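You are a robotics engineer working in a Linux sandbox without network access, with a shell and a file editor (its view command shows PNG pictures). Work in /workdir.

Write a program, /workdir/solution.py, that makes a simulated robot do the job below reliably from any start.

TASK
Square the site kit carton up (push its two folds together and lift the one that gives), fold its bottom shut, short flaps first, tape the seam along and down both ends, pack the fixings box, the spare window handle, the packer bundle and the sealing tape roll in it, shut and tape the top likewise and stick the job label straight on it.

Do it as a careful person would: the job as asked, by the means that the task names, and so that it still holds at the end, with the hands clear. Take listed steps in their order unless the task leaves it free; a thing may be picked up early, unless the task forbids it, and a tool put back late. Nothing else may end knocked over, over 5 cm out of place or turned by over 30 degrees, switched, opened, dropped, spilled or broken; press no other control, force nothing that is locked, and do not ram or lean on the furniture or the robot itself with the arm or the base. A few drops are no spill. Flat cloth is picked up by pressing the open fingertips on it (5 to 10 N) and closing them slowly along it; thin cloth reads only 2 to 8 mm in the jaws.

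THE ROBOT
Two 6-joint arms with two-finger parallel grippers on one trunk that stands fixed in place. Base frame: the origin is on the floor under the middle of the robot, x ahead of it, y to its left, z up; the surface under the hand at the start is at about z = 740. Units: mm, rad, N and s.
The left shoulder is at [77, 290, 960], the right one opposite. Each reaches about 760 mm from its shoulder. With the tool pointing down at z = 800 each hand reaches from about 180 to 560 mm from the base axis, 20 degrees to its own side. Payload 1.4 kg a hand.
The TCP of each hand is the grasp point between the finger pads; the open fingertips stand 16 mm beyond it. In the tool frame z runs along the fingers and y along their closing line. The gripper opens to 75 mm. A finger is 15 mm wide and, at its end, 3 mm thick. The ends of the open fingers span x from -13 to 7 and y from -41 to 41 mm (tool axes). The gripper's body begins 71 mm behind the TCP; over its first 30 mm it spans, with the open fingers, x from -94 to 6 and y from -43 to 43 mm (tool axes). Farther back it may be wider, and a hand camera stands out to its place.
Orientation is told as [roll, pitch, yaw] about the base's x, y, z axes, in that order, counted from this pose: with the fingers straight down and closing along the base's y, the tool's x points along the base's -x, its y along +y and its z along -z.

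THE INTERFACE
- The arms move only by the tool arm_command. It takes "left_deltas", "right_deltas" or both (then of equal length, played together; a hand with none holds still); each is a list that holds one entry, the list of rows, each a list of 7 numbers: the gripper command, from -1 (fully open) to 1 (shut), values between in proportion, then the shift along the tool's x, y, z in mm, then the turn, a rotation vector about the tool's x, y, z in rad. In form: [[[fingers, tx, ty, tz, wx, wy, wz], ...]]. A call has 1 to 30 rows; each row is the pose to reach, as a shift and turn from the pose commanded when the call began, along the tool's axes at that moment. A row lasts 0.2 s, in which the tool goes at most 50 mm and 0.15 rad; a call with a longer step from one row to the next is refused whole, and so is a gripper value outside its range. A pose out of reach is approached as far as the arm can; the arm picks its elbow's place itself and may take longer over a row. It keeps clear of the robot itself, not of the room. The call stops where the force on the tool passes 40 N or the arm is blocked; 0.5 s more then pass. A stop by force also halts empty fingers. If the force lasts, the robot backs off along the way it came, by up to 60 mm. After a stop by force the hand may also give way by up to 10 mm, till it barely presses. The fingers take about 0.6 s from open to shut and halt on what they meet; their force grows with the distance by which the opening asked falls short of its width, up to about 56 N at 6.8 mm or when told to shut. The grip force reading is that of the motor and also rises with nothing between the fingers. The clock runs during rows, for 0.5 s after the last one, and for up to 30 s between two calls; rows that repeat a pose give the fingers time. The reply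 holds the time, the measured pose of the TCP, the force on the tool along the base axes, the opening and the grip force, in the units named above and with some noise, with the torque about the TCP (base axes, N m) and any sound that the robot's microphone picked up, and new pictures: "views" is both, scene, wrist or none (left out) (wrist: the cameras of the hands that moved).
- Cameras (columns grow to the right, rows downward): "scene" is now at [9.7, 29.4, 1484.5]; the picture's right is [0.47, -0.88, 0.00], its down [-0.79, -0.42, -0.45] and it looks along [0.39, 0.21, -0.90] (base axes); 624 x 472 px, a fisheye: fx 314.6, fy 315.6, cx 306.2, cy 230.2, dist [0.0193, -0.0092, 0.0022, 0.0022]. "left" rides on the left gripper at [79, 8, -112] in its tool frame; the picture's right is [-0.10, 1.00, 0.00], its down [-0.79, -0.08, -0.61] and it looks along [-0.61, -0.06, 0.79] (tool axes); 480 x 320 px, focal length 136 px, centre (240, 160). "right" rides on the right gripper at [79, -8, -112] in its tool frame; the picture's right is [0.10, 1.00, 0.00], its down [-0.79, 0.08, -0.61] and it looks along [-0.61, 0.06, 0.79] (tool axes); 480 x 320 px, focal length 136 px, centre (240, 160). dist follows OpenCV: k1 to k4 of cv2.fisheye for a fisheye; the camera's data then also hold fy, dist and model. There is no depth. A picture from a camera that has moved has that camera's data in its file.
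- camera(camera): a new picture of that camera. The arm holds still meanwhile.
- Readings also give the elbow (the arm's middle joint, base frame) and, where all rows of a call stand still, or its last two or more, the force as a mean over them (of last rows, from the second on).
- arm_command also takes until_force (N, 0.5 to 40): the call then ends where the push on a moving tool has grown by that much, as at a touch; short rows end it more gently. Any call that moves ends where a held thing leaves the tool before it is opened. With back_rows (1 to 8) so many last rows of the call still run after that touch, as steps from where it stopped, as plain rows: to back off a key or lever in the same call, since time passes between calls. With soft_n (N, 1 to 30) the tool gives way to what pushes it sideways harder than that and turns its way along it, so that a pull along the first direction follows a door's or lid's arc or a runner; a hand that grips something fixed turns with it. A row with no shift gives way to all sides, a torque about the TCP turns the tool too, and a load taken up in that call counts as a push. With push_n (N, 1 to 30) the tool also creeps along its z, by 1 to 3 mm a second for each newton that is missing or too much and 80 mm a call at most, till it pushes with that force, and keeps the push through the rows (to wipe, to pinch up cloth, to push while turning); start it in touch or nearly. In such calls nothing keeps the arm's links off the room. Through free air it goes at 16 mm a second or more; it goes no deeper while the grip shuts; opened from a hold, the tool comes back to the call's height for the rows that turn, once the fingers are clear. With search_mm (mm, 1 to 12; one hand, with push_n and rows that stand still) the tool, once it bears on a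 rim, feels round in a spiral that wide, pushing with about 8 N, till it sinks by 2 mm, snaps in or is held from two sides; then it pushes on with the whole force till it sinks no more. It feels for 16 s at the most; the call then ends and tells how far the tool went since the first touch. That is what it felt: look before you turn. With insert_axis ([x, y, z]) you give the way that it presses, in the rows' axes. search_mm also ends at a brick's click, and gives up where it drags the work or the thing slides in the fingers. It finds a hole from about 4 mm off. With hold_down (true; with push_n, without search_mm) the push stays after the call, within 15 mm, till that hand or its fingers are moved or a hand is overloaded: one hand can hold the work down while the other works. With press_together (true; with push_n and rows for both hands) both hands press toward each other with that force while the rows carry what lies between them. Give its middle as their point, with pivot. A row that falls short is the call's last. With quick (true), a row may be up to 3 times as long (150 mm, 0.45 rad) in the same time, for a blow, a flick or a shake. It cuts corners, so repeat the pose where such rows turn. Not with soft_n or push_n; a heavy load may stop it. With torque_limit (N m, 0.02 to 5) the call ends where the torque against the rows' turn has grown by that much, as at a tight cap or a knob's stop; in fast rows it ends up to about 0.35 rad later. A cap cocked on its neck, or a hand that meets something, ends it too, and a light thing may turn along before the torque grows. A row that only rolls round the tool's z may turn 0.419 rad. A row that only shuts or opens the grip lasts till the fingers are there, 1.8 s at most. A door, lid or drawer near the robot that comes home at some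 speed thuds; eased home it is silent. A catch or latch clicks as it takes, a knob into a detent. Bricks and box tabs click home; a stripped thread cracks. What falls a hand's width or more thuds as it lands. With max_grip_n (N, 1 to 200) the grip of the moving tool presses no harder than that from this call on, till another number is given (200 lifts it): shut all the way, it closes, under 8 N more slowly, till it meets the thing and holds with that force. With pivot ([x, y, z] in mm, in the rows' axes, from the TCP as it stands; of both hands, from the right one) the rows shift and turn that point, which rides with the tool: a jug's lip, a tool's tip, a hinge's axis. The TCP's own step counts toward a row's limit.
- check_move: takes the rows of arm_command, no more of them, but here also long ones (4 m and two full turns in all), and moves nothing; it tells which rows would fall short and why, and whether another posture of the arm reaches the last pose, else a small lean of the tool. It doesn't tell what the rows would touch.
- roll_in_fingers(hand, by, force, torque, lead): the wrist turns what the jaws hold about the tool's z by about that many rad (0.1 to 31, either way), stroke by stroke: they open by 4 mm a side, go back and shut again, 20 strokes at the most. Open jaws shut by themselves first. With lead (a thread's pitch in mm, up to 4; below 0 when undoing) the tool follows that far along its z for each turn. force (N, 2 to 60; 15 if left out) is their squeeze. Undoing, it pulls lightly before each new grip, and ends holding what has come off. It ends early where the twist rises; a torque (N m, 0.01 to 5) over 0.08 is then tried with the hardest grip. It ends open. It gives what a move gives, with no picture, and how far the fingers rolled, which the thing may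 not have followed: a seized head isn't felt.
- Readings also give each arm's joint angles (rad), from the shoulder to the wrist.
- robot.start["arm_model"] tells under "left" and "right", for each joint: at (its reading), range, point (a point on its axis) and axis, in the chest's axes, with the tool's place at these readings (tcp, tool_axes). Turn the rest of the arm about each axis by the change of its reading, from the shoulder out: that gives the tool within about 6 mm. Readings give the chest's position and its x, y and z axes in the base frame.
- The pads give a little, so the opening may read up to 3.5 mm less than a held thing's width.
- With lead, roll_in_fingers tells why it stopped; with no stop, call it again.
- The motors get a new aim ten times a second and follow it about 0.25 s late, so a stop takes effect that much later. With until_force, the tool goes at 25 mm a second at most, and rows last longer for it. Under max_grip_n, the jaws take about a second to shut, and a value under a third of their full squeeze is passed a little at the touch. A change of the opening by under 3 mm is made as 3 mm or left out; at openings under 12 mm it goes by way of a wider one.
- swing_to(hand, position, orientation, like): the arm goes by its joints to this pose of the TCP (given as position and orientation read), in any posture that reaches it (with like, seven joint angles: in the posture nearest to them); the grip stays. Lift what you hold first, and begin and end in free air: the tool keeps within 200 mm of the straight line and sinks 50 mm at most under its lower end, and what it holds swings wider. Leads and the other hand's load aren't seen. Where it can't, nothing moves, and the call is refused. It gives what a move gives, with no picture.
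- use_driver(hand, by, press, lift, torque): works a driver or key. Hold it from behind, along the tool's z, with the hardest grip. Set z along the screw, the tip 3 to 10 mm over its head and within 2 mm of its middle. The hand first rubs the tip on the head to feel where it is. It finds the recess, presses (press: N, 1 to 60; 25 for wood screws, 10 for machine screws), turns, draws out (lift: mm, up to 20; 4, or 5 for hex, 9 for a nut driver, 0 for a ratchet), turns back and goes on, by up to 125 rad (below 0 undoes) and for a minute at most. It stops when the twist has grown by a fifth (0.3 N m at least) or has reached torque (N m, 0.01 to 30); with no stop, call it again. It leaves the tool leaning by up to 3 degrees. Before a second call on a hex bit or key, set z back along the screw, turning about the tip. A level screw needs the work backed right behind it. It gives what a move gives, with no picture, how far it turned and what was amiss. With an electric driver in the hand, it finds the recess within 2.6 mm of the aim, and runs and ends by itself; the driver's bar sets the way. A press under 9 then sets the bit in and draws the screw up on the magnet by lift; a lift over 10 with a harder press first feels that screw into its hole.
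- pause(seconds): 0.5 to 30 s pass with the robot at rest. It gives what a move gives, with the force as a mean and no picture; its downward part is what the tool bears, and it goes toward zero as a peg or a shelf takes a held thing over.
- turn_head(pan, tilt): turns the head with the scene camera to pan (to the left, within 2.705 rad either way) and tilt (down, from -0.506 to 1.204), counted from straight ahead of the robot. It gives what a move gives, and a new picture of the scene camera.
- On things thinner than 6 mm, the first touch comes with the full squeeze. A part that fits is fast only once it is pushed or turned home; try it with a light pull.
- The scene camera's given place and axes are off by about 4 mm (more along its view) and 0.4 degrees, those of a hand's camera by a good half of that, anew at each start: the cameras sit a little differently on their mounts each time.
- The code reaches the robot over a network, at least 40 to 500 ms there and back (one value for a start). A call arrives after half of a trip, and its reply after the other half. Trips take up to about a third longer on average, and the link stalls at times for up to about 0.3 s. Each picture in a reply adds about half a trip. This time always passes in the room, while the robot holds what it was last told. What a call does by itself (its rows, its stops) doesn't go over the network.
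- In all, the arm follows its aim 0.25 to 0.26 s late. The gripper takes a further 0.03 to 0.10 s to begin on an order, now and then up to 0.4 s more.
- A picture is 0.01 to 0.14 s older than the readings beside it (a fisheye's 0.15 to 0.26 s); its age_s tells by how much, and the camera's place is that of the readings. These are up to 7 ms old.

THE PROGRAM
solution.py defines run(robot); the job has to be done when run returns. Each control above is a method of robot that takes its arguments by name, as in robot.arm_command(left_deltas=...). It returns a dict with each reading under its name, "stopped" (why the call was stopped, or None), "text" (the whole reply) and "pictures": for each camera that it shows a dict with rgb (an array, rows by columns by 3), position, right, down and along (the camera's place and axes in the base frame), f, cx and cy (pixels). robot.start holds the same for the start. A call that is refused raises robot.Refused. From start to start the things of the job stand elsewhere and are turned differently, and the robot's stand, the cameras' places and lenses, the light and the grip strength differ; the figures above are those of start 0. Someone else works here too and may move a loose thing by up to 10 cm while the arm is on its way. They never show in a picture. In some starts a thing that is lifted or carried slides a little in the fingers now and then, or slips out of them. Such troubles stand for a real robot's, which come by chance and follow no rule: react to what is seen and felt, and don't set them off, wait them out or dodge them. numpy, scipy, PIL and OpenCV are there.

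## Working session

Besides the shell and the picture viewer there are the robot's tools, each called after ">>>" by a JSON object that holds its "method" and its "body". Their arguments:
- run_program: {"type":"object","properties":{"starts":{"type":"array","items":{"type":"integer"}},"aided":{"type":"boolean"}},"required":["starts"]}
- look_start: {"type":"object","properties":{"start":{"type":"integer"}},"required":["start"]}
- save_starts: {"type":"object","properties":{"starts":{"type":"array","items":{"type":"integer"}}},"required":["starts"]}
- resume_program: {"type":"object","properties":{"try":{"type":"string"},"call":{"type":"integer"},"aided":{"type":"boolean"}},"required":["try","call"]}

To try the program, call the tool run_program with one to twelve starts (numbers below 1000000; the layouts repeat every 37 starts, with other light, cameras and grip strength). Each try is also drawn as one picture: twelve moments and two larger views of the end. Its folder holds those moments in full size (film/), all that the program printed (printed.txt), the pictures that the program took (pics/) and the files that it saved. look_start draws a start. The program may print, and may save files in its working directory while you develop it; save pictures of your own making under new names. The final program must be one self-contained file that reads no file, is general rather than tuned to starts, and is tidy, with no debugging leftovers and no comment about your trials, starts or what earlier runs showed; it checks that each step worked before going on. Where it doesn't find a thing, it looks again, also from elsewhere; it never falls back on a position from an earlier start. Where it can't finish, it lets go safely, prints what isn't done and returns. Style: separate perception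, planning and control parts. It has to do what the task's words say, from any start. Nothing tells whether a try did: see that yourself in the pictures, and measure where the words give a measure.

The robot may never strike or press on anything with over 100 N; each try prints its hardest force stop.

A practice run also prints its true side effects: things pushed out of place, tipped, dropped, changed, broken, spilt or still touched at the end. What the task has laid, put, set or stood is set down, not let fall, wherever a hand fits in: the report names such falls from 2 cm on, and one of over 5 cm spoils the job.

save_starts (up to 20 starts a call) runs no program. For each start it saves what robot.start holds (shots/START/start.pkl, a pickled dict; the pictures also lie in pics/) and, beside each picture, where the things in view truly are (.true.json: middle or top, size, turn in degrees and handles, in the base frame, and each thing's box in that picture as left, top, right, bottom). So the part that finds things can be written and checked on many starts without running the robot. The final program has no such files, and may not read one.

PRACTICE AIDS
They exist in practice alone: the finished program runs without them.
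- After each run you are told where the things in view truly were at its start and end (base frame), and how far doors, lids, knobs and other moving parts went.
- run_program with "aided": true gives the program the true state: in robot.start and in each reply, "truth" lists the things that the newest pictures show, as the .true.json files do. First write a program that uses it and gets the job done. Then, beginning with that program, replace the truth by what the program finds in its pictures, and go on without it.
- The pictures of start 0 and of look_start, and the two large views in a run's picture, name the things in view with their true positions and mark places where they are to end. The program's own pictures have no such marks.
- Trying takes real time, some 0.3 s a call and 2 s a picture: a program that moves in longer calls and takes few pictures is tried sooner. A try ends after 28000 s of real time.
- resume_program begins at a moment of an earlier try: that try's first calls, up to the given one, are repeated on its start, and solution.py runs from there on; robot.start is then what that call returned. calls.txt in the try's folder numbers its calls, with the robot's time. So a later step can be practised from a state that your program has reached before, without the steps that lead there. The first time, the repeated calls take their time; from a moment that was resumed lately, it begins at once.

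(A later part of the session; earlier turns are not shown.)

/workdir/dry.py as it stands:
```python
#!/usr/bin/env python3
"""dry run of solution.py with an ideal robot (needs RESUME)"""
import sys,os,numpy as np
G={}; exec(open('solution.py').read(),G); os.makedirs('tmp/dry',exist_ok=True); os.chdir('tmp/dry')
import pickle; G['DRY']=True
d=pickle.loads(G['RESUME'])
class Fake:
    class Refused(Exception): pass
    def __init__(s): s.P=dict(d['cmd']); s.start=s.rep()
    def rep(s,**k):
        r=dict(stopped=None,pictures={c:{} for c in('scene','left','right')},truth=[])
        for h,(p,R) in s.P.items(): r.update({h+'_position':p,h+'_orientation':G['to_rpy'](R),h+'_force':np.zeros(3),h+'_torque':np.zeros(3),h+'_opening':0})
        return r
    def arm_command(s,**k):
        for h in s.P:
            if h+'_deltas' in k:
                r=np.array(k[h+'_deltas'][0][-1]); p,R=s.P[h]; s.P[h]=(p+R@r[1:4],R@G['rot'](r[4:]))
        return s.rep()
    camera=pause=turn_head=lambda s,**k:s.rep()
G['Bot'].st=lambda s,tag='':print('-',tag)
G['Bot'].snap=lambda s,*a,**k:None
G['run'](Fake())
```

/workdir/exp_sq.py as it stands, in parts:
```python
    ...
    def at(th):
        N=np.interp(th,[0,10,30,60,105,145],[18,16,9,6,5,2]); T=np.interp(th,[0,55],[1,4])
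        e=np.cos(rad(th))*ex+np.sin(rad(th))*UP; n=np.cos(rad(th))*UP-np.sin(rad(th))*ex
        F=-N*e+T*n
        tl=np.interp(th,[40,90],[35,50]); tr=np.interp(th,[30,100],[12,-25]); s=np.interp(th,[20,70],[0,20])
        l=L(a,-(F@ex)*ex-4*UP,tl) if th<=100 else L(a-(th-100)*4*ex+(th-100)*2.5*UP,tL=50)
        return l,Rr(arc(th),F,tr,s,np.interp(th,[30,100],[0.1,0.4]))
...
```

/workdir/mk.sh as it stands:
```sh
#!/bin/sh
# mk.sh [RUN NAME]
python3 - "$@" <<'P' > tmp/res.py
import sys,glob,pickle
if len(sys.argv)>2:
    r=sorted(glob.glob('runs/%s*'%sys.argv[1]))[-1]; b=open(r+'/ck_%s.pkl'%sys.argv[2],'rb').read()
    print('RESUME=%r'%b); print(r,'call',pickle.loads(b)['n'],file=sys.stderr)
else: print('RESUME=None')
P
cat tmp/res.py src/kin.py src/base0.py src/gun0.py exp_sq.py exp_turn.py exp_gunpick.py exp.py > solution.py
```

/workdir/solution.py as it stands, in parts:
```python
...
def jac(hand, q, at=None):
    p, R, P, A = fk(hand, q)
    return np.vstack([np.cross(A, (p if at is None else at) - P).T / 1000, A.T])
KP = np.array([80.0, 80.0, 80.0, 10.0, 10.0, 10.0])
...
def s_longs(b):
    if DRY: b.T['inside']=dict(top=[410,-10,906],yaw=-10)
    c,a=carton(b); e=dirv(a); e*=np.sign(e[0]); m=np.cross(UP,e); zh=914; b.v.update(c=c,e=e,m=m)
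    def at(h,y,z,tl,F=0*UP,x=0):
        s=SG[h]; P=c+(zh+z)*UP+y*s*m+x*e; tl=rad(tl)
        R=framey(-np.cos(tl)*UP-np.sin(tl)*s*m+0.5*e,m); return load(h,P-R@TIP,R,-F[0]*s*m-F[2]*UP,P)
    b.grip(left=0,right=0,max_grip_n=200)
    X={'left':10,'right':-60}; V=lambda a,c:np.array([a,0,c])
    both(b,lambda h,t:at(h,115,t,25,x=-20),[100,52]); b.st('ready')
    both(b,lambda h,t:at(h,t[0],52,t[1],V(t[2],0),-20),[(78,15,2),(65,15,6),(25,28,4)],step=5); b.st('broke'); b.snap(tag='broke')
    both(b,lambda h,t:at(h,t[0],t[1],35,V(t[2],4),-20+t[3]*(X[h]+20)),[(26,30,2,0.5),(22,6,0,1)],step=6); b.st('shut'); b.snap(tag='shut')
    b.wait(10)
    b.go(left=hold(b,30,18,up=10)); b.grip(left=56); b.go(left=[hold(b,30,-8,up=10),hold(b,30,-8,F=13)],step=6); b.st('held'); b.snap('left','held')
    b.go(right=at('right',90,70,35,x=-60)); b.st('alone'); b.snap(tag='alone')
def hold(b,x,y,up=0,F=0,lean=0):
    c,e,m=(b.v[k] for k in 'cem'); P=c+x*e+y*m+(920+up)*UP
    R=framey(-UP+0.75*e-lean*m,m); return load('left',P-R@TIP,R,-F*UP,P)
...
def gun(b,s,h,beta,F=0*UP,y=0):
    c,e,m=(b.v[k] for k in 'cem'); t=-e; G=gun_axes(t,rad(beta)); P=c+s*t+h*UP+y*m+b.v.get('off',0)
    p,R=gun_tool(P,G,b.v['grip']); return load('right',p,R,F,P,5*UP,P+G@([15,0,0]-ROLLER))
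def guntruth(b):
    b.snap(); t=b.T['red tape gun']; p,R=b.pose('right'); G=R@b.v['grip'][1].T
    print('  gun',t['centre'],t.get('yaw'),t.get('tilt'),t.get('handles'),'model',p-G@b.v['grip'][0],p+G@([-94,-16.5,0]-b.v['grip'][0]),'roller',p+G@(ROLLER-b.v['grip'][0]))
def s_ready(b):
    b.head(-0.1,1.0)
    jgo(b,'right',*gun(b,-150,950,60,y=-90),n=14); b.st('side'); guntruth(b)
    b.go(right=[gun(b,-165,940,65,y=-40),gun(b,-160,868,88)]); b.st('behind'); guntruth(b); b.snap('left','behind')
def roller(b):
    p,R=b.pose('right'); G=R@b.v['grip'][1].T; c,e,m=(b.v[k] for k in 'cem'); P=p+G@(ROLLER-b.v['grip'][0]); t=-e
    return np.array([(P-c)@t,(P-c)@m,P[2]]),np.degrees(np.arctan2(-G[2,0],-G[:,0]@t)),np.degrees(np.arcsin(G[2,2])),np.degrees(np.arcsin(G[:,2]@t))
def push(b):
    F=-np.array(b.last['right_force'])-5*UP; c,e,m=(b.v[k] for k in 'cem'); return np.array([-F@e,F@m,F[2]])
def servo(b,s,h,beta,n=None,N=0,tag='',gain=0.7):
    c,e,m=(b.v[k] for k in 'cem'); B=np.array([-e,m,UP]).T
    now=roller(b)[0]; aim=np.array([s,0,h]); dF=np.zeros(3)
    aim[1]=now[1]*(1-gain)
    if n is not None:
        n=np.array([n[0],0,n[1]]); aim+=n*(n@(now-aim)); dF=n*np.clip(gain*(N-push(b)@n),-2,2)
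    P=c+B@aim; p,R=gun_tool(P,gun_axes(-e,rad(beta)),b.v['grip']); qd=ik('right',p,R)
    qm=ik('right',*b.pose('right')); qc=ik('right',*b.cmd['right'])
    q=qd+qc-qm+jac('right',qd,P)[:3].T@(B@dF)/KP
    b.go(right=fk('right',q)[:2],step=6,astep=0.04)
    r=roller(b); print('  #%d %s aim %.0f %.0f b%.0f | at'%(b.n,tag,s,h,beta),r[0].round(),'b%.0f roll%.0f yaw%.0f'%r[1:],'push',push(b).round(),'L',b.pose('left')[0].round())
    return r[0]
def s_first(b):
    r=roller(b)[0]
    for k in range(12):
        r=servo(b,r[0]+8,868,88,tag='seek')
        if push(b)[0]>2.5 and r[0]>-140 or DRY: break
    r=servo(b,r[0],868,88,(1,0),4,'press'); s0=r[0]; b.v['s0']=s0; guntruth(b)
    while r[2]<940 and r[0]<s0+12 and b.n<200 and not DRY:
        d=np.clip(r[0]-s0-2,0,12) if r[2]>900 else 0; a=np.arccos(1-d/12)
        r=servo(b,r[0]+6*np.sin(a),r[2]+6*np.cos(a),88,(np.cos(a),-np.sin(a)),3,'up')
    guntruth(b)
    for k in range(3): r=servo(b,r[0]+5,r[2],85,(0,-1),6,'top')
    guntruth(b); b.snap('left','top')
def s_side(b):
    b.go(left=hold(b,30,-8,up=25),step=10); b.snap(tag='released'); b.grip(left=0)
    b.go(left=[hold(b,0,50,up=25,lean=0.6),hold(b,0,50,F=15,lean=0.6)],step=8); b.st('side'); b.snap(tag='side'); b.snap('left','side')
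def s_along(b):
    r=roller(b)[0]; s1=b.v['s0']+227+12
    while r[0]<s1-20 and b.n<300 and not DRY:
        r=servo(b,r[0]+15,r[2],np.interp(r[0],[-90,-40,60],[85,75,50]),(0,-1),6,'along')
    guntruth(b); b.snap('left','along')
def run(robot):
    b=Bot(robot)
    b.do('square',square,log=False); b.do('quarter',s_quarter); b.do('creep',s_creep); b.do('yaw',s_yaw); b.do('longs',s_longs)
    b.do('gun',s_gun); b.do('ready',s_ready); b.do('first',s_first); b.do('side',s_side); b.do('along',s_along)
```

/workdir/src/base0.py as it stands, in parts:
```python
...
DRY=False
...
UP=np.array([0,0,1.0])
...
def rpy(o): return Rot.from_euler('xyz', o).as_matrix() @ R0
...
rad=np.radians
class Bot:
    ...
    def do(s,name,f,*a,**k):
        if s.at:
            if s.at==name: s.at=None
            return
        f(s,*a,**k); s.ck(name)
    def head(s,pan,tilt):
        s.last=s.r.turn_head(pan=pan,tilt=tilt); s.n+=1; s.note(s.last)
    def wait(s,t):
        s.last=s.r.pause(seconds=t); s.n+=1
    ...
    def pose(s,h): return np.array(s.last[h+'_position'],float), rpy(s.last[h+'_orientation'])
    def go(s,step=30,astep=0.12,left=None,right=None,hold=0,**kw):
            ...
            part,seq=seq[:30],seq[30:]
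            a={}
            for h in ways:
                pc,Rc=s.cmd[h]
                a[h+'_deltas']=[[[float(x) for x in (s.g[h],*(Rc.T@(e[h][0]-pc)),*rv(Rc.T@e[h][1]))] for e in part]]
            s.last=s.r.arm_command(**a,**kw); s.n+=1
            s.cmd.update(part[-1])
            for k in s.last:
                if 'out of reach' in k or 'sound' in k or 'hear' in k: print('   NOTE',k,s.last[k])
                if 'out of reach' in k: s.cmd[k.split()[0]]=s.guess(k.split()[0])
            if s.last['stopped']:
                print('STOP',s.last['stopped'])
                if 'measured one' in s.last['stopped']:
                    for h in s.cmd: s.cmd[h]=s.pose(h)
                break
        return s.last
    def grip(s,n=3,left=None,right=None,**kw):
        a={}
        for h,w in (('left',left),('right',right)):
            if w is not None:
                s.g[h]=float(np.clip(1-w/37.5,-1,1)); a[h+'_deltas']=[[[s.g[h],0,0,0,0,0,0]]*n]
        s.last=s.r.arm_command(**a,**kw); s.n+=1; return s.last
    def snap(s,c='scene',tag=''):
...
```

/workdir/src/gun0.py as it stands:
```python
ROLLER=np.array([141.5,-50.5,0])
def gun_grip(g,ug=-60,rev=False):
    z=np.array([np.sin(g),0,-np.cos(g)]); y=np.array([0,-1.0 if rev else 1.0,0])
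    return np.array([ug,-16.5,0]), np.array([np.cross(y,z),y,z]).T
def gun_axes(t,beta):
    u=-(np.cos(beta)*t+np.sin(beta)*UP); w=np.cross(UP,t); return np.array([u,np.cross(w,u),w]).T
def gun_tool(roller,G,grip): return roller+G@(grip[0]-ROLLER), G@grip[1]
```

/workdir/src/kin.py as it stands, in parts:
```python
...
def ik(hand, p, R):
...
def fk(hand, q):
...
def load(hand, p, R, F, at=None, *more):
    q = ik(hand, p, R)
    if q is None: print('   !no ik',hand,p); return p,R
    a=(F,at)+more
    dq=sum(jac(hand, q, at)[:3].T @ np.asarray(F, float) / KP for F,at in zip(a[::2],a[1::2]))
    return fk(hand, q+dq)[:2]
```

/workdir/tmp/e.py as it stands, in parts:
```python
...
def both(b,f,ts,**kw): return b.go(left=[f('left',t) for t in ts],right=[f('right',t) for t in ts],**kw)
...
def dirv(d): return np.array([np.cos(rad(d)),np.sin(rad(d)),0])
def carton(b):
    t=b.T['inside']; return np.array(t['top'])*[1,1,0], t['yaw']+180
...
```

```bash
cd /workdir; r=$(ls -d runs/* | tail -1); cut -c1-165 $r/printed.txt | head -75
```

```text
#77 over flap | l p[ 330 298 1001] d[-0 -2 1] F[-2 -0 -0] o0 | r p[478 -66 968] d[-1 -0 -6] F[4 2 1] o50 
#78 pinched | l p[ 330 298 1002] d[-0 -2 2] F[-1 -1 -1] o0 | r p[479 -67 968] d[ 0 -1 -6] F[-0 0 0] o3 
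#80 yawed | l p[ 330 298 1002] d[-0 -2 2] F[-1 -1 -1] o0 | r p[325 -62 973] d[-2 -1 2] F[ 0 -1 1] o3 
#83 yawed [scene] in[410. -12. 906.]/171 bbf=1 rbf=87 lbf=87 lw=89
== ck yaw 83
#85 ready | l p[400 111 981] d[ 0 -1 4] F[1 0 2] o0 | r p[ 362 -129 980] d[ 1 -2 2] F[0 0 1] o0 
#86 broke | l p[389 41 976] d[ 9 35 -9] F[2 8 4] o0 | r p[374 -55 977] d[ -5 -37 -13] F[-1 -6 4] o0 
#87 broke [scene] in[414. -11. 906.]/171 bbf=32 fbf=33 rbf=87 lbf=87 lw=88
#88 shut | l p[390 25 938] d[-13 -4 29] F[-7 6 11] o0 | r p[367 -38 948] d[45 6 39] F[ 4 -2 7] o0 
#89 shut [scene] in[414. -14. 906.]/171 fbf=90 bbf=78 rbf=89 lbf=89 lw=87 btf=2
   NOTE left hand out of reach, approached as far as the arm can row 14 (row 14: the arm would meet the other arm; short by 7.0 mm and 0.017 rad)
#93 held | l p[429 -14 940] d[22 -4 29] F[1 1 6] o56 | r p[356 -37 941] d[34 7 33] F[ 3 -0 5] o0 
#94 held [left] in[413. -22. 906.]/162 fbf=65 bbf=88 rbf=90 lbf=90 lw=87
#95 alone | l p[425 -12 934] d[18 -3 24] F[2 1 5] o56 | r p[328 -97 987] d[ 2 1 -7] F[-0 1 -2] o0 
#96 alone [scene] in[403. -33. 906.]/160 fbf=59 lbf=88 bbf=66 rbf=89 lw=87
== ck longs 96
#99  [scene] in[402. -33. 906.]/160 fbf=59 lbf=88 bbf=66 rbf=89 lw=87
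[ 494 -465  769] 3
#103 gripped | l p[424 -12 934] d[18 -3 24] F[1 0 6] o56 | r p[ 434 -487 771] d[ 4 -2 7] F[ 1 -0 2] o22 
turn to 40.079734830498644
#104 turned | l p[424 -12 934] d[18 -3 24] F[2 2 6] o56 | r p[ 366 -512 769] d[ 1 -3 5] F[ 0 -0 2] o22 
#107  [scene] in[402. -33. 906.]/160 fbf=59 lbf=88 bbf=66 rbf=89 lw=87
[ 404 -455  769] 40.079734830498644
[-0.81  0.41  1.81  0.91  1.31  1.64]
#110 gripped | l p[424 -12 934] d[18 -3 24] F[1 2 6] o56 | r p[ 376 -505 771] d[ 4 -2 7] F[ 0 -1 2] o22 
#111 held [right] in[402. -33. 906.]/160 fbf=59 lbf=88 bbf=66 rbf=89 lw=87 btf=1
#112 lifted | l p[424 -12 934] d[18 -3 24] F[-1 0 7] o56 | r p[ 376 -502 915] d[ -8 -4 -22] F[ 1 0 -6] o22 
== ck gun 112
#115 side | l p[424 -12 934] d[18 -3 24] F[1 1 6] o56 | r p[ 479 -115 1132] d[ -0 -4 -46] F[-2 0 -6] o22 
#116  [scene] in[402. -33. 906.]/160 fbf=59 lbf=88 bbf=66 rbf=89 lw=87
  gun [523.0, -122.0, 1089.0] -10.0 89 [[462.0, -112.0, 1162.0]] model [ 520.11 -121.65 1093.03] [ 459.86 -111.26 1166.31] roller [ 546.37 -126.59  945.19]
#117 behind | l p[424 -12 934] d[18 -3 24] F[1 1 6] o56 | r p[ 593 -41 1073] d[ -2 -3 -33] F[-7 -0 -7] o22 
#118  [scene] in[402. -33. 906.]/160 fbf=59 lbf=88 bbf=66 rbf=89 lw=87
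  gun [619.0, -43.0, 1017.0] -6.0 90 [[596.0, -40.0, 1109.0]] model [ 612.95  -43.73 1018.92] [ 590.9   -40.9  1111.73] roller [571.9  -36.17 874.59]
#119 behind [left] in[402. -33. 906.]/160 fbf=59 lbf=88 bbf=66 rbf=89 lw=87 btf=1
== ck ready 119
  #120 seek aim -156 868 b88 | at [-159.    1.  874.] b87 roll-0 yaw-0 push [ 6. -1. -3.] L [424. -12. 934.]
  #121 seek aim -151 868 b88 | at [-143.   -1.  843.] b91 roll1 yaw-0 push [-4.  1.  1.] L [424. -12. 934.]
  #122 seek aim -135 868 b88 | at [-138.    1.  880.] b87 roll-1 yaw-0 push [ 5. -1. -3.] L [424. -12. 934.]
  #123 press aim -138 868 b88 | at [-153.   -2.  880.] b85 roll-0 yaw0 push [-8.  2.  2.] L [424. -12. 934.]
#124  [scene] in[402. -33. 906.]/160 fbf=59 lbf=88 bbf=66 rbf=89 lw=87 btf=1
  gun [604.0, -46.0, 1024.0] -8.0 90 [[578.0, -42.0, 1115.0]] model [ 597.11  -44.46 1025.81] [ 572.01  -40.96 1117.82] roller [560.9  -37.51 880.17]
  #125 up aim -153 886 b88 | at [-127.    2.  886.] b92 roll0 yaw-1 push [-4.  2.  2.] L [424. -12. 934.]
#126  [scene] in[402. -33. 906.]/160 fbf=59 lbf=88 bbf=66 rbf=89 lw=87 btf=1
  gun [599.0, -40.0, 1023.0] -178.0 90 [[585.0, -38.0, 1117.0]] model [ 590.96  -37.55 1025.45] [ 577.98  -35.4  1119.98] roller [536.01 -29.88 885.83]
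  #127 top aim -122 886 b85 | at [-119.   -9.  862.] b88 roll2 yaw1 push [ 4. -0. -1.] L [424. -12. 934.]
  #128 top aim -114 862 b85 | at [-118.   -9.  851.] b85 roll1 yaw1 push [ 4. -1. -2.] L [424. -12. 934.]
  #129 top aim -113 851 b85 | at [-117.   -9.  843.] b85 roll1 yaw1 push [ 8. -2. -2.] L [424. -12. 934.]
#130  [scene] in[402. -33. 906.]/160 fbf=59 lbf=88 bbf=66 rbf=89 lw=87 btf=1
  gun [570.0, -47.0, 984.0] -28.0 88 [[545.0, -40.0, 1076.0]] model [562.16 -43.07 988.19] [ 538.15  -36.76 1080.34] roller [524.4  -39.57 842.81]
#131 top [left] in[402. -33. 906.]/160 fbf=59 lbf=88 bbf=66 rbf=89 lw=87 btf=1
== ck first 131
#133 released [scene] in[388. -30. 906.]/164 fbf=53 lbf=88 bbf=50 lw=87 rbf=88 btf=1
#135 side | l p[384 71 896] d[ 35 -20 38] F[1 4 9] o3 | r p[ 533 -34 1039] d[ 8 -6 -31] F[ 3 1 -4] o22 
#136 side [scene] fbf=44 lbf=87 bbf=50 lw=90 rbf=86 btf=1 rtf=3
#137 side [left] in[332.  40. 907.]/155 fbf=44 lbf=87 bbf=50 lw=90 rbf=86 btf=1
== ck side 137
  #138 along aim -85 841 b85 | at [-59. -11. 823.] b90 roll2 yaw-0 push [ 3. -1. -1.] L [384.  71. 896.]
  #139 along aim -44 823 b79 | at [-29. -14. 813.] b82 roll2 yaw1 push [ 5. -3. -1.] L [384.  72. 895.]
  #140 along aim -14 813 b72 | at [-44. -16. 814.] b69 roll1 yaw4 push [ 7. -1. -2.] L [380.  74. 885.]
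  #141 along aim -29 814 b76 | at [-31. -16. 810.] b75 roll1 yaw2 push [ 2.  1. -2.] L [380.  74. 885.]
  #142 along aim -16 810 b73 | at [-36. -11. 809.] b72 roll0 yaw3 push [11.  1. -4.] L [380.  74. 885.]
  #143 along aim -21 809 b74 | at [-35. -11. 808.] b72 roll1 yaw3 push [ 7.  3. -2.] L [380.  74. 885.]
  #144 along aim -20 808 b74 | at [-32. -11. 808.] b73 roll1 yaw2 push [10.  2. -4.] L [380.  74. 885.]
  #145 along aim -17 808 b73 | at [-31.  -9. 807.] b72 roll0 yaw2 push [13.  2. -8.] L [380.  74. 885.]
  #146 along aim -16 807 b73 | at [-33.  -8. 809.] b71 roll0 yaw2 push [17.  2. -5.] L [379.  74. 885.]
  #147 along aim -18 809 b73 | at [-31.  -7. 807.] b72 roll0 yaw2 push [16.  3. -5.] L [379.  74. 884.]
STOP stopped in row 3 (right hand): the arm was blocked; the commanded pose is now the measured one
  #148 along aim -16 807 b73 | at [-45. -26. 796.] b71 roll3 yaw6 push [ 4. -1. -2.] L [384.  71. 889.]
  #149 along aim -30 796 b76 | at [-27. -20. 786.] b77 roll1 yaw2 push [ 1.  2. -3.] L [383.  70. 889.]
  #150 along aim -12 786 b72 | at [-37. -20. 783.] b71 roll1 yaw4 push [10.  0. -3.] L [380.  72. 887.]
  #151 along aim -22 783 b74 | at [-26. -16. 778.] b74 roll1 yaw2 push [ 8.  1. -4.] L [375.  74. 885.]
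  #152 along aim -11 778 b71 | at [-23. -10. 777.] b71 roll0 yaw2 push [14.  1. -5.] L [368.  76. 883.]
  #153 along aim -8 777 b71 | at [-18. -10. 778.] b70 roll0 yaw2 push [14.  1. -5.] L [362.  78. 880.]
  #154 along aim -3 778 b69 | at [-14.  -9. 779.] b69 roll1 yaw2 push [17.  1. -5.] L [356.  79. 878.]
```

```bash
cd /workdir; cp exp.py exp_tape1.py; cat > exp.py <<'E'
def run(robot):
    b=Bot(robot); h='right'; D=[]
    b.go(right=(np.array([420,-250,950.]),rpy([0.3,-0.6,0])),left=(np.array([300,380,1000.]),rpy([0,0,0.3])))
    q0=ik(h,*b.cmd[h])
    def rec(tag):
        D.append((tag,ik(h,*b.cmd[h]),ik(h,*b.pose(h)),np.array(b.last[h+'_joint angles']),np.array(b.last[h+'_force']),np.array(b.last[h+'_torque']),b.last['clock']))
    for j in range(6):
        st=0.006 if j<3 else 0.012
        for k in [1,2,3,4,5,6,5,4,3,2,1,0,-1,-2,-3,-4,-5,-6,6,-6,0]:
            q=q0.copy(); q[j]+=k*st; b.go(right=fk(h,q)[:2],step=50,astep=0.15); rec((j,k))
            if abs(k)==6: b.wait(2); rec((j,'w'))
    pickle.dump(D,open('id.pkl','wb'))
E
./mk.sh
```

```text
(no output)
```

>>> {"method": "run_program", "body": {"starts": [3], "aided": true}}

```text
start 3: the program ran to its end; ended at 170 s after 151 calls; force stops 0; side effects: none; picture: runs/032_start3/film.png
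truly, at the start (base frame, mm): fixings box middle [391.0, 160.0, 756.0], turned 27.0 degrees; site kit carton inside top [413.0, -34.0, 818.0], turned -91.0 degrees; spare window handle middle [500.0, 365.0, 749.0], turned 68.0 degrees; packer bundle middle [597.0, 163.0, 752.0], turned 154.0 degrees; sealing tape roll middle [398.0, 319.0, 750.0], turned -102.0 degrees; job label middle [707.0, 185.0, 815.0], turned -100.0 degrees; site kit carton front bottom flap middle [369.0, -33.0, 742.0], turned to 0.0 degrees (shut 90.0, open 0.0); site kit carton left bottom flap middle [373.0, 2.0, 748.0], turned to 0.0 degrees (shut 90.0, open 0.0); site kit carton back bottom flap middle [367.0, -183.0, 751.0], turned to 0.0 degrees (shut 90.0, open 0.0); site kit carton left wall middle [456.0, 1.0, 748.0], turned to 2.0 degrees (shut 90.0, open 0.0); site kit carton back wall middle [453.0, -184.0, 751.0], turned to 178.0 degrees (shut 90.0, open 0.0); site kit carton front top flap middle [541.0, -35.0, 742.0], turned to 0.0 degrees (shut 90.0, open 0.0); site kit carton left top flap middle [538.0, 0.0, 748.0], turned to 0.0 degrees (shut 90.0, open 0.0); site kit carton back top flap middle [540.0, -185.0, 751.0], turned to 0.0 degrees (shut 90.0, open 0.0)
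truly, at the end (base frame, mm): fixings box middle [391.0, 160.0, 756.0], turned 27.0 degrees; site kit carton inside top [413.0, -34.0, 818.0], turned -91.0 degrees; spare window handle middle [500.0, 365.0, 749.0], turned 68.0 degrees; packer bundle middle [597.0, 163.0, 752.0], turned 154.0 degrees; sealing tape roll middle [398.0, 319.0, 750.0], turned -102.0 degrees; job label middle [707.0, 185.0, 815.0], turned -100.0 degrees; site kit carton back wall middle [453.0, -184.0, 751.0], turned to 178.0 degrees (shut 90.0, open 0.0); site kit carton back bottom flap middle [367.0, -183.0, 751.0], turned to 0.0 degrees (shut 90.0, open 0.0); site kit carton back top flap middle [540.0, -185.0, 751.0], turned to 0.0 degrees (shut 90.0, open 0.0); red tape gun middle [494.0, -465.0, 769.0], turned 3.0 degrees; site kit carton front bottom flap middle [369.0, -33.0, 742.0], turned to 0.0 degrees (shut 90.0, open 0.0); site kit carton left wall middle [456.0, 1.0, 748.0], turned to 2.0 degrees (shut 90.0, open 0.0); site kit carton left bottom flap middle [373.0, 2.0, 748.0], turned to 0.0 degrees (shut 90.0, open 0.0); site kit carton left top flap middle [538.0, 0.0, 748.0], turned to 0.0 degrees (shut 90.0, open 0.0)
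truly, parts that move: site kit carton front bottom flap turns from 90 (shut) to 0 (open) degrees: 0 at the start, 0 to 0 on the way, 0 at the end; site kit carton left bottom flap turns from 90 (shut) to 0 (open) degrees: 0 at the start, 0 to 0 on the way, 0 at the end; site kit carton back bottom flap turns from 90 (shut) to 0 (open) degrees: 0 at the start, 0 to 0 on the way, 0 at the end; site kit carton left wall turns from 90 (shut) to 0 (open) degrees: 2 at the start, 2 to 2 on the way, 2 at the end; site kit carton back wall turns from 90 (shut) to 0 (open) degrees: 178 at the start, 178 to 178 on the way, 178 at the end; site kit carton front top flap turns from 90 (shut) to 0 (open) degrees: 0 at the start, 0 to 0 on the way, 0 at the end; site kit carton left top flap turns from 90 (shut) to 0 (open) degrees: 0 at the start, 0 to 0 on the way, 0 at the end; site kit carton back top flap turns from 90 (shut) to 0 (open) degrees: 0 at the start, 0 to 0 on the way, 0 at the end
```

```bash
cd /workdir; r=$(ls -d runs/* | tail -1); python3 - <<E
import pickle,numpy as np
np.set_printoptions(precision=0,suppress=True,linewidth=200)
D=pickle.load(open('$r/id.pkl','rb'))
for j in range(6):
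    d=[x for x in D if x[0][0]==j]
    print('J',j+1,' '.join('%s:%d'%(x[0][1],round(1000*(x[1][j]-x[2][j]))) for x in d))
    print('    others',np.array([1000*(x[1]-x[2]) for x in d]).min(0),np.array([1000*(x[1]-x[2]) for x in d]).max(0))
np.set_printoptions(precision=3)
print(D[0][2],D[0][3])
E
```

```text
J 1 1:2 2:2 3:4 4:4 5:5 6:2 w:1 5:-1 4:-5 3:-7 2:-7 1:-6 0:-9 -1:-6 -2:-8 -3:-6 -4:-8 -5:-8 -6:-4 w:-4 6:1 w:0 -6:-3 w:-3 0:3
    others [ -9. -13.  -3.  -3.  -7.  -4.] [ 5. -8.  3.  2. -4.  4.]
J 2 1:-2 2:3 3:8 4:14 5:15 6:9 w:9 5:5 4:-1 3:-7 2:-8 1:-10 0:-13 -1:-12 -2:-10 -3:-10 -4:-12 -5:-7 -6:-4 w:-5 6:11 w:11 -6:-12 w:-12 0:16
    others [ -2. -13.  -6.  -2.  -6.   1.] [ 6. 16.  0.  4.  3.  4.]
J 3 1:1 2:4 3:-1 4:5 5:5 6:1 w:2 5:-4 4:-10 3:-16 2:-13 1:-15 0:-11 -1:-14 -2:-12 -3:-14 -4:-13 -5:-13 -6:-6 w:-5 6:7 w:5 -6:-16 w:-16 0:11
    others [ -3.   4. -16.  -0.  -3.   0.] [ 2. 14. 11.  4.  1.  3.]
J 4 1:12 2:16 3:12 4:21 5:17 6:18 w:19 5:7 4:-6 3:-11 2:-11 1:-13 0:-14 -1:-17 -2:-14 -3:-14 -4:-13 -5:-10 -6:-11 w:-11 6:16 w:17 -6:-6 w:-6 0:7
    others [ -3.   3.  -3. -17.  -2.   0.] [ 2.  6.  1. 21.  2.  3.]
J 5 1:6 2:8 3:11 4:7 5:6 6:11 w:8 5:-2 4:-9 3:-12 2:-12 1:-16 0:-17 -1:-13 -2:-16 -3:-18 -4:-18 -5:-17 -6:-6 w:-7 6:4 w:4 -6:-5 w:-5 0:5
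    others [ -6.   1.  -4.   5. -18.  -3.] [ 1.  5.  0. 11. 11.  2.]
J 6 1:5 2:5 3:5 4:4 5:6 6:2 w:2 5:-5 4:-7 3:-13 2:-17 1:-9 0:-10 -1:-12 -2:-12 -3:-8 -4:-15 -5:-10 -6:-13 w:-12 6:6 w:4 -6:-10 w:-7 0:8
    others [ -6.   2.  -5.   5.  -1. -17.] [-1.  4. -1.  9.  7.  8.]
[0.007 0.01  2.039 0.505 1.277 0.006] [0.007 0.009 0.    2.039 0.506 1.279 0.007]
```

```bash
cd /workdir; cat > tmp/q.py <<'E'
import glob
G={}; exec(open('solution.py').read(),G); globals().update(G)
np.set_printoptions(precision=3,suppress=True,linewidth=200)
for e in pickle.load(open('runs/031_start3/log.pkl','rb'))[6:17]:
    l=e['last']; h='right'
    if e['cam']!='scene': continue
    qm=np.delete(l[h+'_joint angles'],2); qi=ik(h,np.array(l[h+'_position']),rpy(l[h+'_orientation'])); qc=ik(h,*e['cmd'][h])
    print(e['tag'],'qm',qm,'ik-qm',qi-qm); print('   qc-qm',qc-qm,' JW',-jac(h,qm).T@np.r_[l[h+'_force'],l[h+'_torque']]/KP)
E
python3 tmp/q.py
```

```text
 qm [-0.677  0.394  1.78   0.892  1.155 -1.358] ik-qm [ 0.     0.    -0.002  0.002  0.002 -0.001]
   qc-qm [-0.006 -0.012 -0.016  0.016 -0.012 -0.005]  JW [-0.003 -0.011 -0.009 -0.009 -0.001 -0.002]
 qm [ 0.129  0.073  1.658  0.353  0.483 -0.998] ik-qm [-0.     0.    -0.001  0.001 -0.001 -0.002]
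   qc-qm [ 0.001 -0.034 -0.039 -0.081 -0.038 -0.041]  JW [-0.005 -0.031 -0.034 -0.128 -0.014 -0.041]
 qm [ 0.218  0.803  0.785  0.581  0.463 -0.611] ik-qm [ 0.    -0.002  0.006 -0.005  0.001  0.001]
   qc-qm [-0.002 -0.011 -0.049 -0.044 -0.041 -0.006]  JW [-0.018 -0.039 -0.038 -0.172  0.033 -0.036]
 qm [ 0.229  0.67   0.997  0.473  0.485 -0.614] ik-qm [-0.001  0.002 -0.003  0.003 -0.001 -0.001]
   qc-qm [ 0.003 -0.021 -0.024 -0.074 -0.022 -0.006]  JW [-0.021 -0.038 -0.044 -0.199  0.05  -0.05 ]
 qm [ 0.23   0.801  0.738  0.679  0.449 -0.562] ik-qm [ 0.    -0.     0.001 -0.    -0.001  0.001]
   qc-qm [ 0.003 -0.012 -0.035 -0.036 -0.043  0.002]  JW [-0.008 -0.042 -0.036 -0.141 -0.01  -0.019]
 qm [ 0.258  0.515  1.37   0.267  0.532 -0.607] ik-qm [-0.     0.     0.002 -0.002  0.    -0.   ]
   qc-qm [ 0.013 -0.046  0.007 -0.026 -0.062  0.031]  JW [ 0.023 -0.026  0.001  0.069 -0.132  0.047]
released qm [ 0.264  0.517  1.372  0.293  0.518 -0.592] ik-qm [-0.    -0.001 -0.001  0.     0.002  0.   ]
   qc-qm [ 0.007 -0.048  0.005 -0.052 -0.048  0.016]  JW [ 0.006 -0.023 -0.008  0.013 -0.066  0.018]
side qm [ 0.265  0.515  1.374  0.288  0.52  -0.586] ik-qm [ 0.001  0.001 -0.002  0.002 -0.002 -0.002]
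   qc-qm [ 0.006 -0.046  0.003 -0.047 -0.05   0.01 ]  JW [ 0.004 -0.029 -0.014 -0.013 -0.063  0.013]
```

```bash
cd /workdir; cp exp_tape1.py exp.py; python3 - <<'E'
s=open('/workdir/exp.py').read()
s=s[:s.index('def run(')]+'''
def run(robot):
    b=Bot(robot); h='right'
    def pr(tag):
        qm=np.delete(b.last[h+'_joint angles'],2); r=roller(b)
        print(tag,r[0].round(),'b%.0f'%r[1],'qm',qm,'dq',(1000*(ik(h,*b.cmd[h])-qm)).round(),np.round(b.last[h+'_force']))
    for s,z in ((-156,868),(-148,868),(-140,868),(-140,876),(-140,884),(-140,892),(-140,884),(-140,876),(-140,868),(-148,868),(-156,868)):
        b.go(right=gun(b,s,z,88),step=6,astep=0.04); pr('%d %d'%(s,z))
        if s==-148: b.wait(2); pr('wait')
    for s in (-156,-151,-145,-145):
        servo(b,s,868,88); pr('   ')
'''
open('/workdir/exp.py','w').write(s)
E
./mk.sh 031 ready
```

```text
runs/031_start3 call 119
```

>>> {"method": "resume_program", "body": {"try": "runs/031_start3", "call": 119, "aided": true}}

```text
start 3: the program ran to its end; ended at 370 s after 17 calls; force stops 0; side effects: site carton front bottom is still touched; site gun is still touched; site carton back bottom is still touched; picture: runs/033_start3/film.png
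truly, at the start (base frame, mm): fixings box middle [391.0, 160.0, 756.0], turned 27.0 degrees; site kit carton inside top [413.0, -34.0, 818.0], turned -91.0 degrees; spare window handle middle [500.0, 365.0, 749.0], turned 68.0 degrees; packer bundle middle [597.0, 163.0, 752.0], turned 154.0 degrees; sealing tape roll middle [398.0, 319.0, 750.0], turned -102.0 degrees; job label middle [707.0, 185.0, 815.0], turned -100.0 degrees; site kit carton front bottom flap middle [369.0, -33.0, 742.0], turned to 0.0 degrees (shut 90.0, open 0.0); site kit carton left bottom flap middle [373.0, 2.0, 748.0], turned to 0.0 degrees (shut 90.0, open 0.0); site kit carton back bottom flap middle [367.0, -183.0, 751.0], turned to 0.0 degrees (shut 90.0, open 0.0); site kit carton left wall middle [456.0, 1.0, 748.0], turned to 2.0 degrees (shut 90.0, open 0.0); site kit carton back wall middle [453.0, -184.0, 751.0], turned to 178.0 degrees (shut 90.0, open 0.0); site kit carton front top flap middle [541.0, -35.0, 742.0], turned to 0.0 degrees (shut 90.0, open 0.0); site kit carton left top flap middle [538.0, 0.0, 748.0], turned to 0.0 degrees (shut 90.0, open 0.0); site kit carton back top flap middle [540.0, -185.0, 751.0], turned to 0.0 degrees (shut 90.0, open 0.0)
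truly, at the end (base frame, mm): site kit carton middle [428.0, 39.0, 864.0], turned 160.0 degrees; fixings box middle [390.0, 162.0, 756.0], turned 24.0 degrees; site kit carton inside top [402.0, -33.0, 906.0], turned 160.0 degrees; spare window handle middle [500.0, 365.0, 749.0], turned 68.0 degrees; packer bundle middle [597.0, 163.0, 752.0], turned 154.0 degrees; sealing tape roll middle [398.0, 319.0, 750.0], turned -102.0 degrees; job label middle [707.0, 185.0, 815.0], turned -100.0 degrees; site kit carton front bottom flap middle [417.0, 8.0, 932.0], turned to 59.4 degrees (shut 90.0, open 0.0); site kit carton left bottom flap middle [469.0, -56.0, 909.0], turned to 88.9 degrees (shut 90.0, open 0.0); red tape gun middle [603.0, -44.0, 1007.0], turned -6.0 degrees; site kit carton back bottom flap middle [382.0, -70.0, 928.0], turned to 66.0 degrees (shut 90.0, open 0.0); site kit carton right bottom flap middle [329.0, -8.0, 909.0], turned to 89.1 degrees (shut 90.0, open 0.0); site kit carton left wall middle [504.0, -70.0, 864.0], turned to 87.4 degrees (shut 90.0, open 0.0); site kit carton back wall middle [370.0, -103.0, 864.0], turned to 92.6 degrees (shut 90.0, open 0.0); site kit carton right wall middle [294.0, 6.0, 864.0], turned to 87.4 degrees (shut 90.0, open 0.0); site kit carton left top flap middle [504.0, -70.0, 782.0], turned to 0.1 degrees (shut 90.0, open 0.0)
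truly, parts that move: site kit carton front bottom flap turns from 90 (shut) to 0 (open) degrees: 0 at the start, 0 to 90.3 on the way, 59.4 at the end; site kit carton left bottom flap turns from 90 (shut) to 0 (open) degrees: 0 at the start, 0 to 97 on the way, 88.9 at the end; site kit carton back bottom flap turns from 90 (shut) to 0 (open) degrees: 0 at the start, -1.3 to 88.6 on the way, 66 at the end; site kit carton left wall turns from 90 (shut) to 0 (open) degrees: 2 at the start, 2 to 89.9 on the way, 87.4 at the end; site kit carton back wall turns from 90 (shut) to 0 (open) degrees: 178 at the start, 90.1 to 178 on the way, 92.6 at the end; site kit carton front top flap turns from 90 (shut) to 0 (open) degrees: 0 at the start, -1 to 0.8 on the way, -0.6 at the end; site kit carton left top flap turns from 90 (shut) to 0 (open) degrees: 0 at the start, 0 to 0.1 on the way, 0.1 at the end; site kit carton back top flap turns from 90 (shut) to 0 (open) degrees: 0 at the start, -0.6 to 2.7 on the way, 0.2 at the end
-156 868 [-160.    2.  870.] b87 qm [ 0.22  0.81  0.79  0.58  0.46 -0.61] dq [ -3. -41.  -7. -68. -40.  -4.] [ 1.  0. -5.]
-148 868 [-150.   -0.  862.] b88 qm [ 0.22  0.77  0.88  0.55  0.46 -0.61] dq [  2. -56.  -5. -81. -34.   0.] [ 7.  1. -2.]
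wait [-149.   -0.  862.] b88 qm [ 0.22  0.77  0.88  0.55  0.46 -0.61] dq [  2. -56.  -5. -81. -34.   0.] [ 4. -0. -2.]
-140 868 [-143.    0.  865.] b88 qm [ 0.23  0.72  0.96  0.5   0.46 -0.6 ] dq [  2. -54.  -2. -80. -29.   2.] [ 6.  0. -2.]
-140 876 [-144.    1.  871.] b87 qm [ 0.23  0.72  0.94  0.52  0.46 -0.6 ] dq [  2. -46. -28. -54. -29.   1.] [-1. -1. -5.]
-140 884 [-147.    2.  886.] b87 qm [ 0.23  0.72  0.89  0.56  0.46 -0.6 ] dq [  2. -35. -23. -56. -29.   2.] [-3. -0. -7.]
-140 892 [-148.    2.  904.] b86 qm [ 0.23  0.72  0.83  0.6   0.46 -0.6 ] dq [  2. -20. -14. -59. -29.   2.] [-5. -2. -6.]
-140 884 [-145.    2.  897.] b86 qm [ 0.23  0.72  0.85  0.59  0.46 -0.6 ] dq [  2. -33.  18. -91. -29.   1.] [ 5. -0. -2.]
-140 876 [-143.    0.  881.] b87 qm [ 0.23  0.72  0.9   0.56  0.46 -0.6 ] dq [  2. -46.  14. -94. -29.   1.] [ 3.  0. -3.]
-140 868 [-143.    1.  868.] b88 qm [ 0.23  0.72  0.94  0.51  0.46 -0.6 ] dq [  2. -54.  10. -89. -29.   1.] [ 5. -0. -3.]
-148 868 [-154.    4.  883.] b86 qm [ 0.23  0.72  0.9   0.52  0.46 -0.6 ] dq [ -2.  -9. -25. -54. -34.  -7.] [-6.  0. -6.]
wait [-154.    4.  883.] b86 qm [ 0.23  0.72  0.9   0.52  0.46 -0.6 ] dq [ -2.  -9. -23. -54. -34.  -7.] [-4.  0. -6.]
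-156 868 [-158.    4.  878.] b87 qm [ 0.22  0.78  0.82  0.56  0.46 -0.6 ] dq [ -4. -12. -37. -49. -40. -13.] [-5. -1. -5.]
  #133  aim -156 868 b88 | at [-159.    3.  874.] b87 roll-0 yaw-0 push [ 2. -1. -3.] L [424. -12. 934.]
    [-159.    3.  874.] b87 qm [ 0.22  0.8   0.79  0.57  0.46 -0.6 ] dq [ -6. -11. -23. -46. -39. -15.] [ 2.  1. -2.]
  #134  aim -151 868 b88 | at [-146.   -2.  850.] b90 roll1 yaw-0 push [ 5. -1. -2.] L [424. -12. 934.]
    [-146.   -2.  850.] b90 qm [ 0.22  0.8   0.87  0.56  0.46 -0.6 ] dq [ -4. -46. -20. -60. -36. -11.] [ 5.  0. -3.]
  #135  aim -145 868 b88 | at [-147.   -1.  867.] b88 roll0 yaw-0 push [ 2.  0. -2.] L [424. -12. 934.]
    [-147.   -1.  867.] b88 qm [ 0.22  0.75  0.9   0.54  0.46 -0.6 ] dq [ -1. -66.  15. -87. -29.   2.] [ 2. -0. -3.]
  #136  aim -145 868 b88 | at [-142.    1.  868.] b88 roll-0 yaw-0 push [ 0. -0. -0.] L [424. -12. 934.]
    [-142.    1.  868.] b88 qm [ 0.23  0.72  0.96  0.49  0.46 -0.58] dq [ -2. -50. -15. -65. -26.  -7.] [ 0.  0. -4.]
```

```bash
cd /workdir
cat >> src/base0.py <<'E'
    def feel(s,h,at,*known):
        "force that the tool puts on things at a point"
        qm=np.delete(s.last[h+'_joint angles'],2); dq=ik(h,*s.cmd[h])-ik(h,*s.pose(h))
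        for F,p in zip(known[::2],known[1::2]): dq=dq-jac(h,qm,p)[:3].T@F/KP
        w=1/np.array([10,22,20,18,14,10.]); A=jac(h,qm,at)[:3].T/KP[:,None]
        return np.linalg.lstsq(A*w[:,None],dq*w,rcond=None)[0]
E
python3 - <<'E'
s=open('/workdir/exp_tape1.py').read()
a=s.index("    b.go(left=hold(b,30,18,up=10))"); z=s.index('def hold(')
s=s[:a]+'''    both(b,lambda h,t:at(h,t[0],t[1],35,x=X[h]),[(28,30),(40,62),(110,85)],step=8); b.snap(tag='free')
    b.go(left=(np.array([330,250,1000.]),rpy([-0.6,0,0])))
'''+s[z:]
s=s.replace("X={'left':10,'right':-60}","X={'left':-20,'right':-20}")
s=s.replace("def s_ready(b):\n    b.head(-0.1,1.0)\n","""def s_hold(b):
    b.head(-0.1,1.0); c,a=carton(b); e=dirv(a); e*=np.sign(e[0]); b.v.update(c=c,e=e,m=np.cross(UP,e))
    b.grip(left=64); b.go(left=[hold(b,25,60,up=75),hold(b,25,-8,up=65)]); b.snap('left','above')
    b.go(left=[hold(b,25,-8,up=20,F=4),hold(b,25,-8,F=15)],step=6); b.st('held'); b.snap('left','held')
    c,a=carton(b); e=dirv(a); e*=np.sign(e[0]); b.v.update(c=c,e=e,m=np.cross(UP,e))
def s_ready(b):
""")
a=s.index("def push(b)"); z=s.index('def s_side(')
s=s[:a]+'''def push(b):
    p,R=b.pose('right'); G=R@b.v['grip'][1].T; c,e,m=(b.v[k] for k in 'cem'); at=lambda x:p+G@(x-b.v['grip'][0])
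    F=b.feel('right',at(ROLLER),5*UP,at(np.array([15,0,0]))); return np.array([-F@e,F@m,F[2]])
def servo(b,s,h,beta,a=None,N=0,tag=''):
    "a: 0 first wall, 90 top, 180 second wall"
    c,e,m=(b.v[k] for k in 'cem'); B=np.array([-e,m,UP]).T
    F=np.zeros(3)
    if a is not None:
        a=rad(a); n=np.array([np.cos(a),0,-np.sin(a)]); t=np.array([np.sin(a),0,np.cos(a)])
        b.v['T']=T=np.clip(0.5*b.v.get('T',0)+0.5*push(b)@t,0,12); F=N*n+T*t
    b.v['y']=y=np.clip(b.v.get('y',0)-0.4*roller(b)[0][1],-25,25) if tag!='seek' else 0
    b.go(right=gun(b,s,h,beta,B@F,y),step=5,astep=0.04)
    r=roller(b); print('  #%d %s aim %.0f %.0f b%.0f | at'%(b.n,tag,s,h,beta),r[0].round(),'b%.0f roll%.0f yaw%.0f'%r[1:],'push',push(b).round(1),'L',b.pose('left')[0].round(),b.last.get('heard',''))
    return r[0]
def s_first(b):
    s=-160
    while s<-80:
        s+=8; r=servo(b,s,868,88,tag='seek')
        if push(b)[0]>2.0 or DRY: break
    r=servo(b,r[0],868,88,0,4,'press'); s0=r[0]; b.v['s0']=s0; guntruth(b)
    h=868
    while h<912: h+=8; r=servo(b,s0,h,88,0,3,'up')
    for a in (30,60,90): r=servo(b,s0+12-12*np.cos(rad(a)),916+12*np.sin(rad(a)),88-a/20,a,3+a/30,'corner')
    guntruth(b)
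    for k in range(3): r=servo(b,s0+20+8*k,928,83,90,6,'top')
    guntruth(b); b.snap('left','top')
'''+s[z:]
a=s.index("def s_side(b)"); z=s.index('def run(')
s=s[:a]+'''def s_side(b):
    b.go(left=hold(b,25,-8,up=25),step=10); b.snap(tag='released'); b.grip(left=0)
    b.go(left=[hold(b,0,45,up=25,lean=0.9),hold(b,0,45,F=15,lean=0.9)],step=8); b.st('side'); b.snap(tag='side'); b.snap('left','side')
def s_along(b):
    s=b.v['s0']+36; s1=b.v['s0']+227+12
    while s<s1-30:
        s+=15; r=servo(b,s,928,np.interp(s,[-90,-40,60],[83,75,48]),90,6,'along')
    guntruth(b); b.snap('left','along')
'''+s[z:]
s=s.replace("b.do('ready',s_ready)","b.do('hold',s_hold); b.do('ready',s_ready)")
open('/workdir/exp.py','w').write(s)
E
sed -i "s/if 'out of reach' in k or 'sound' in k or 'hear' in k: print/if 'out of reach' in k or ('hear' in k and 'rip' not in str(s.last[k])): print/" src/base0.py
sed -i "s/h+'_opening':0}/h+'_opening':0,h+'_joint angles':np.insert(G['ik'](h,p,R),2,0)}/" dry.py
./mk.sh 031 yaw; ./dry.py | cut -c1-150 | grep -E '!|Error'
```

```text
runs/031_start3 call 83
```

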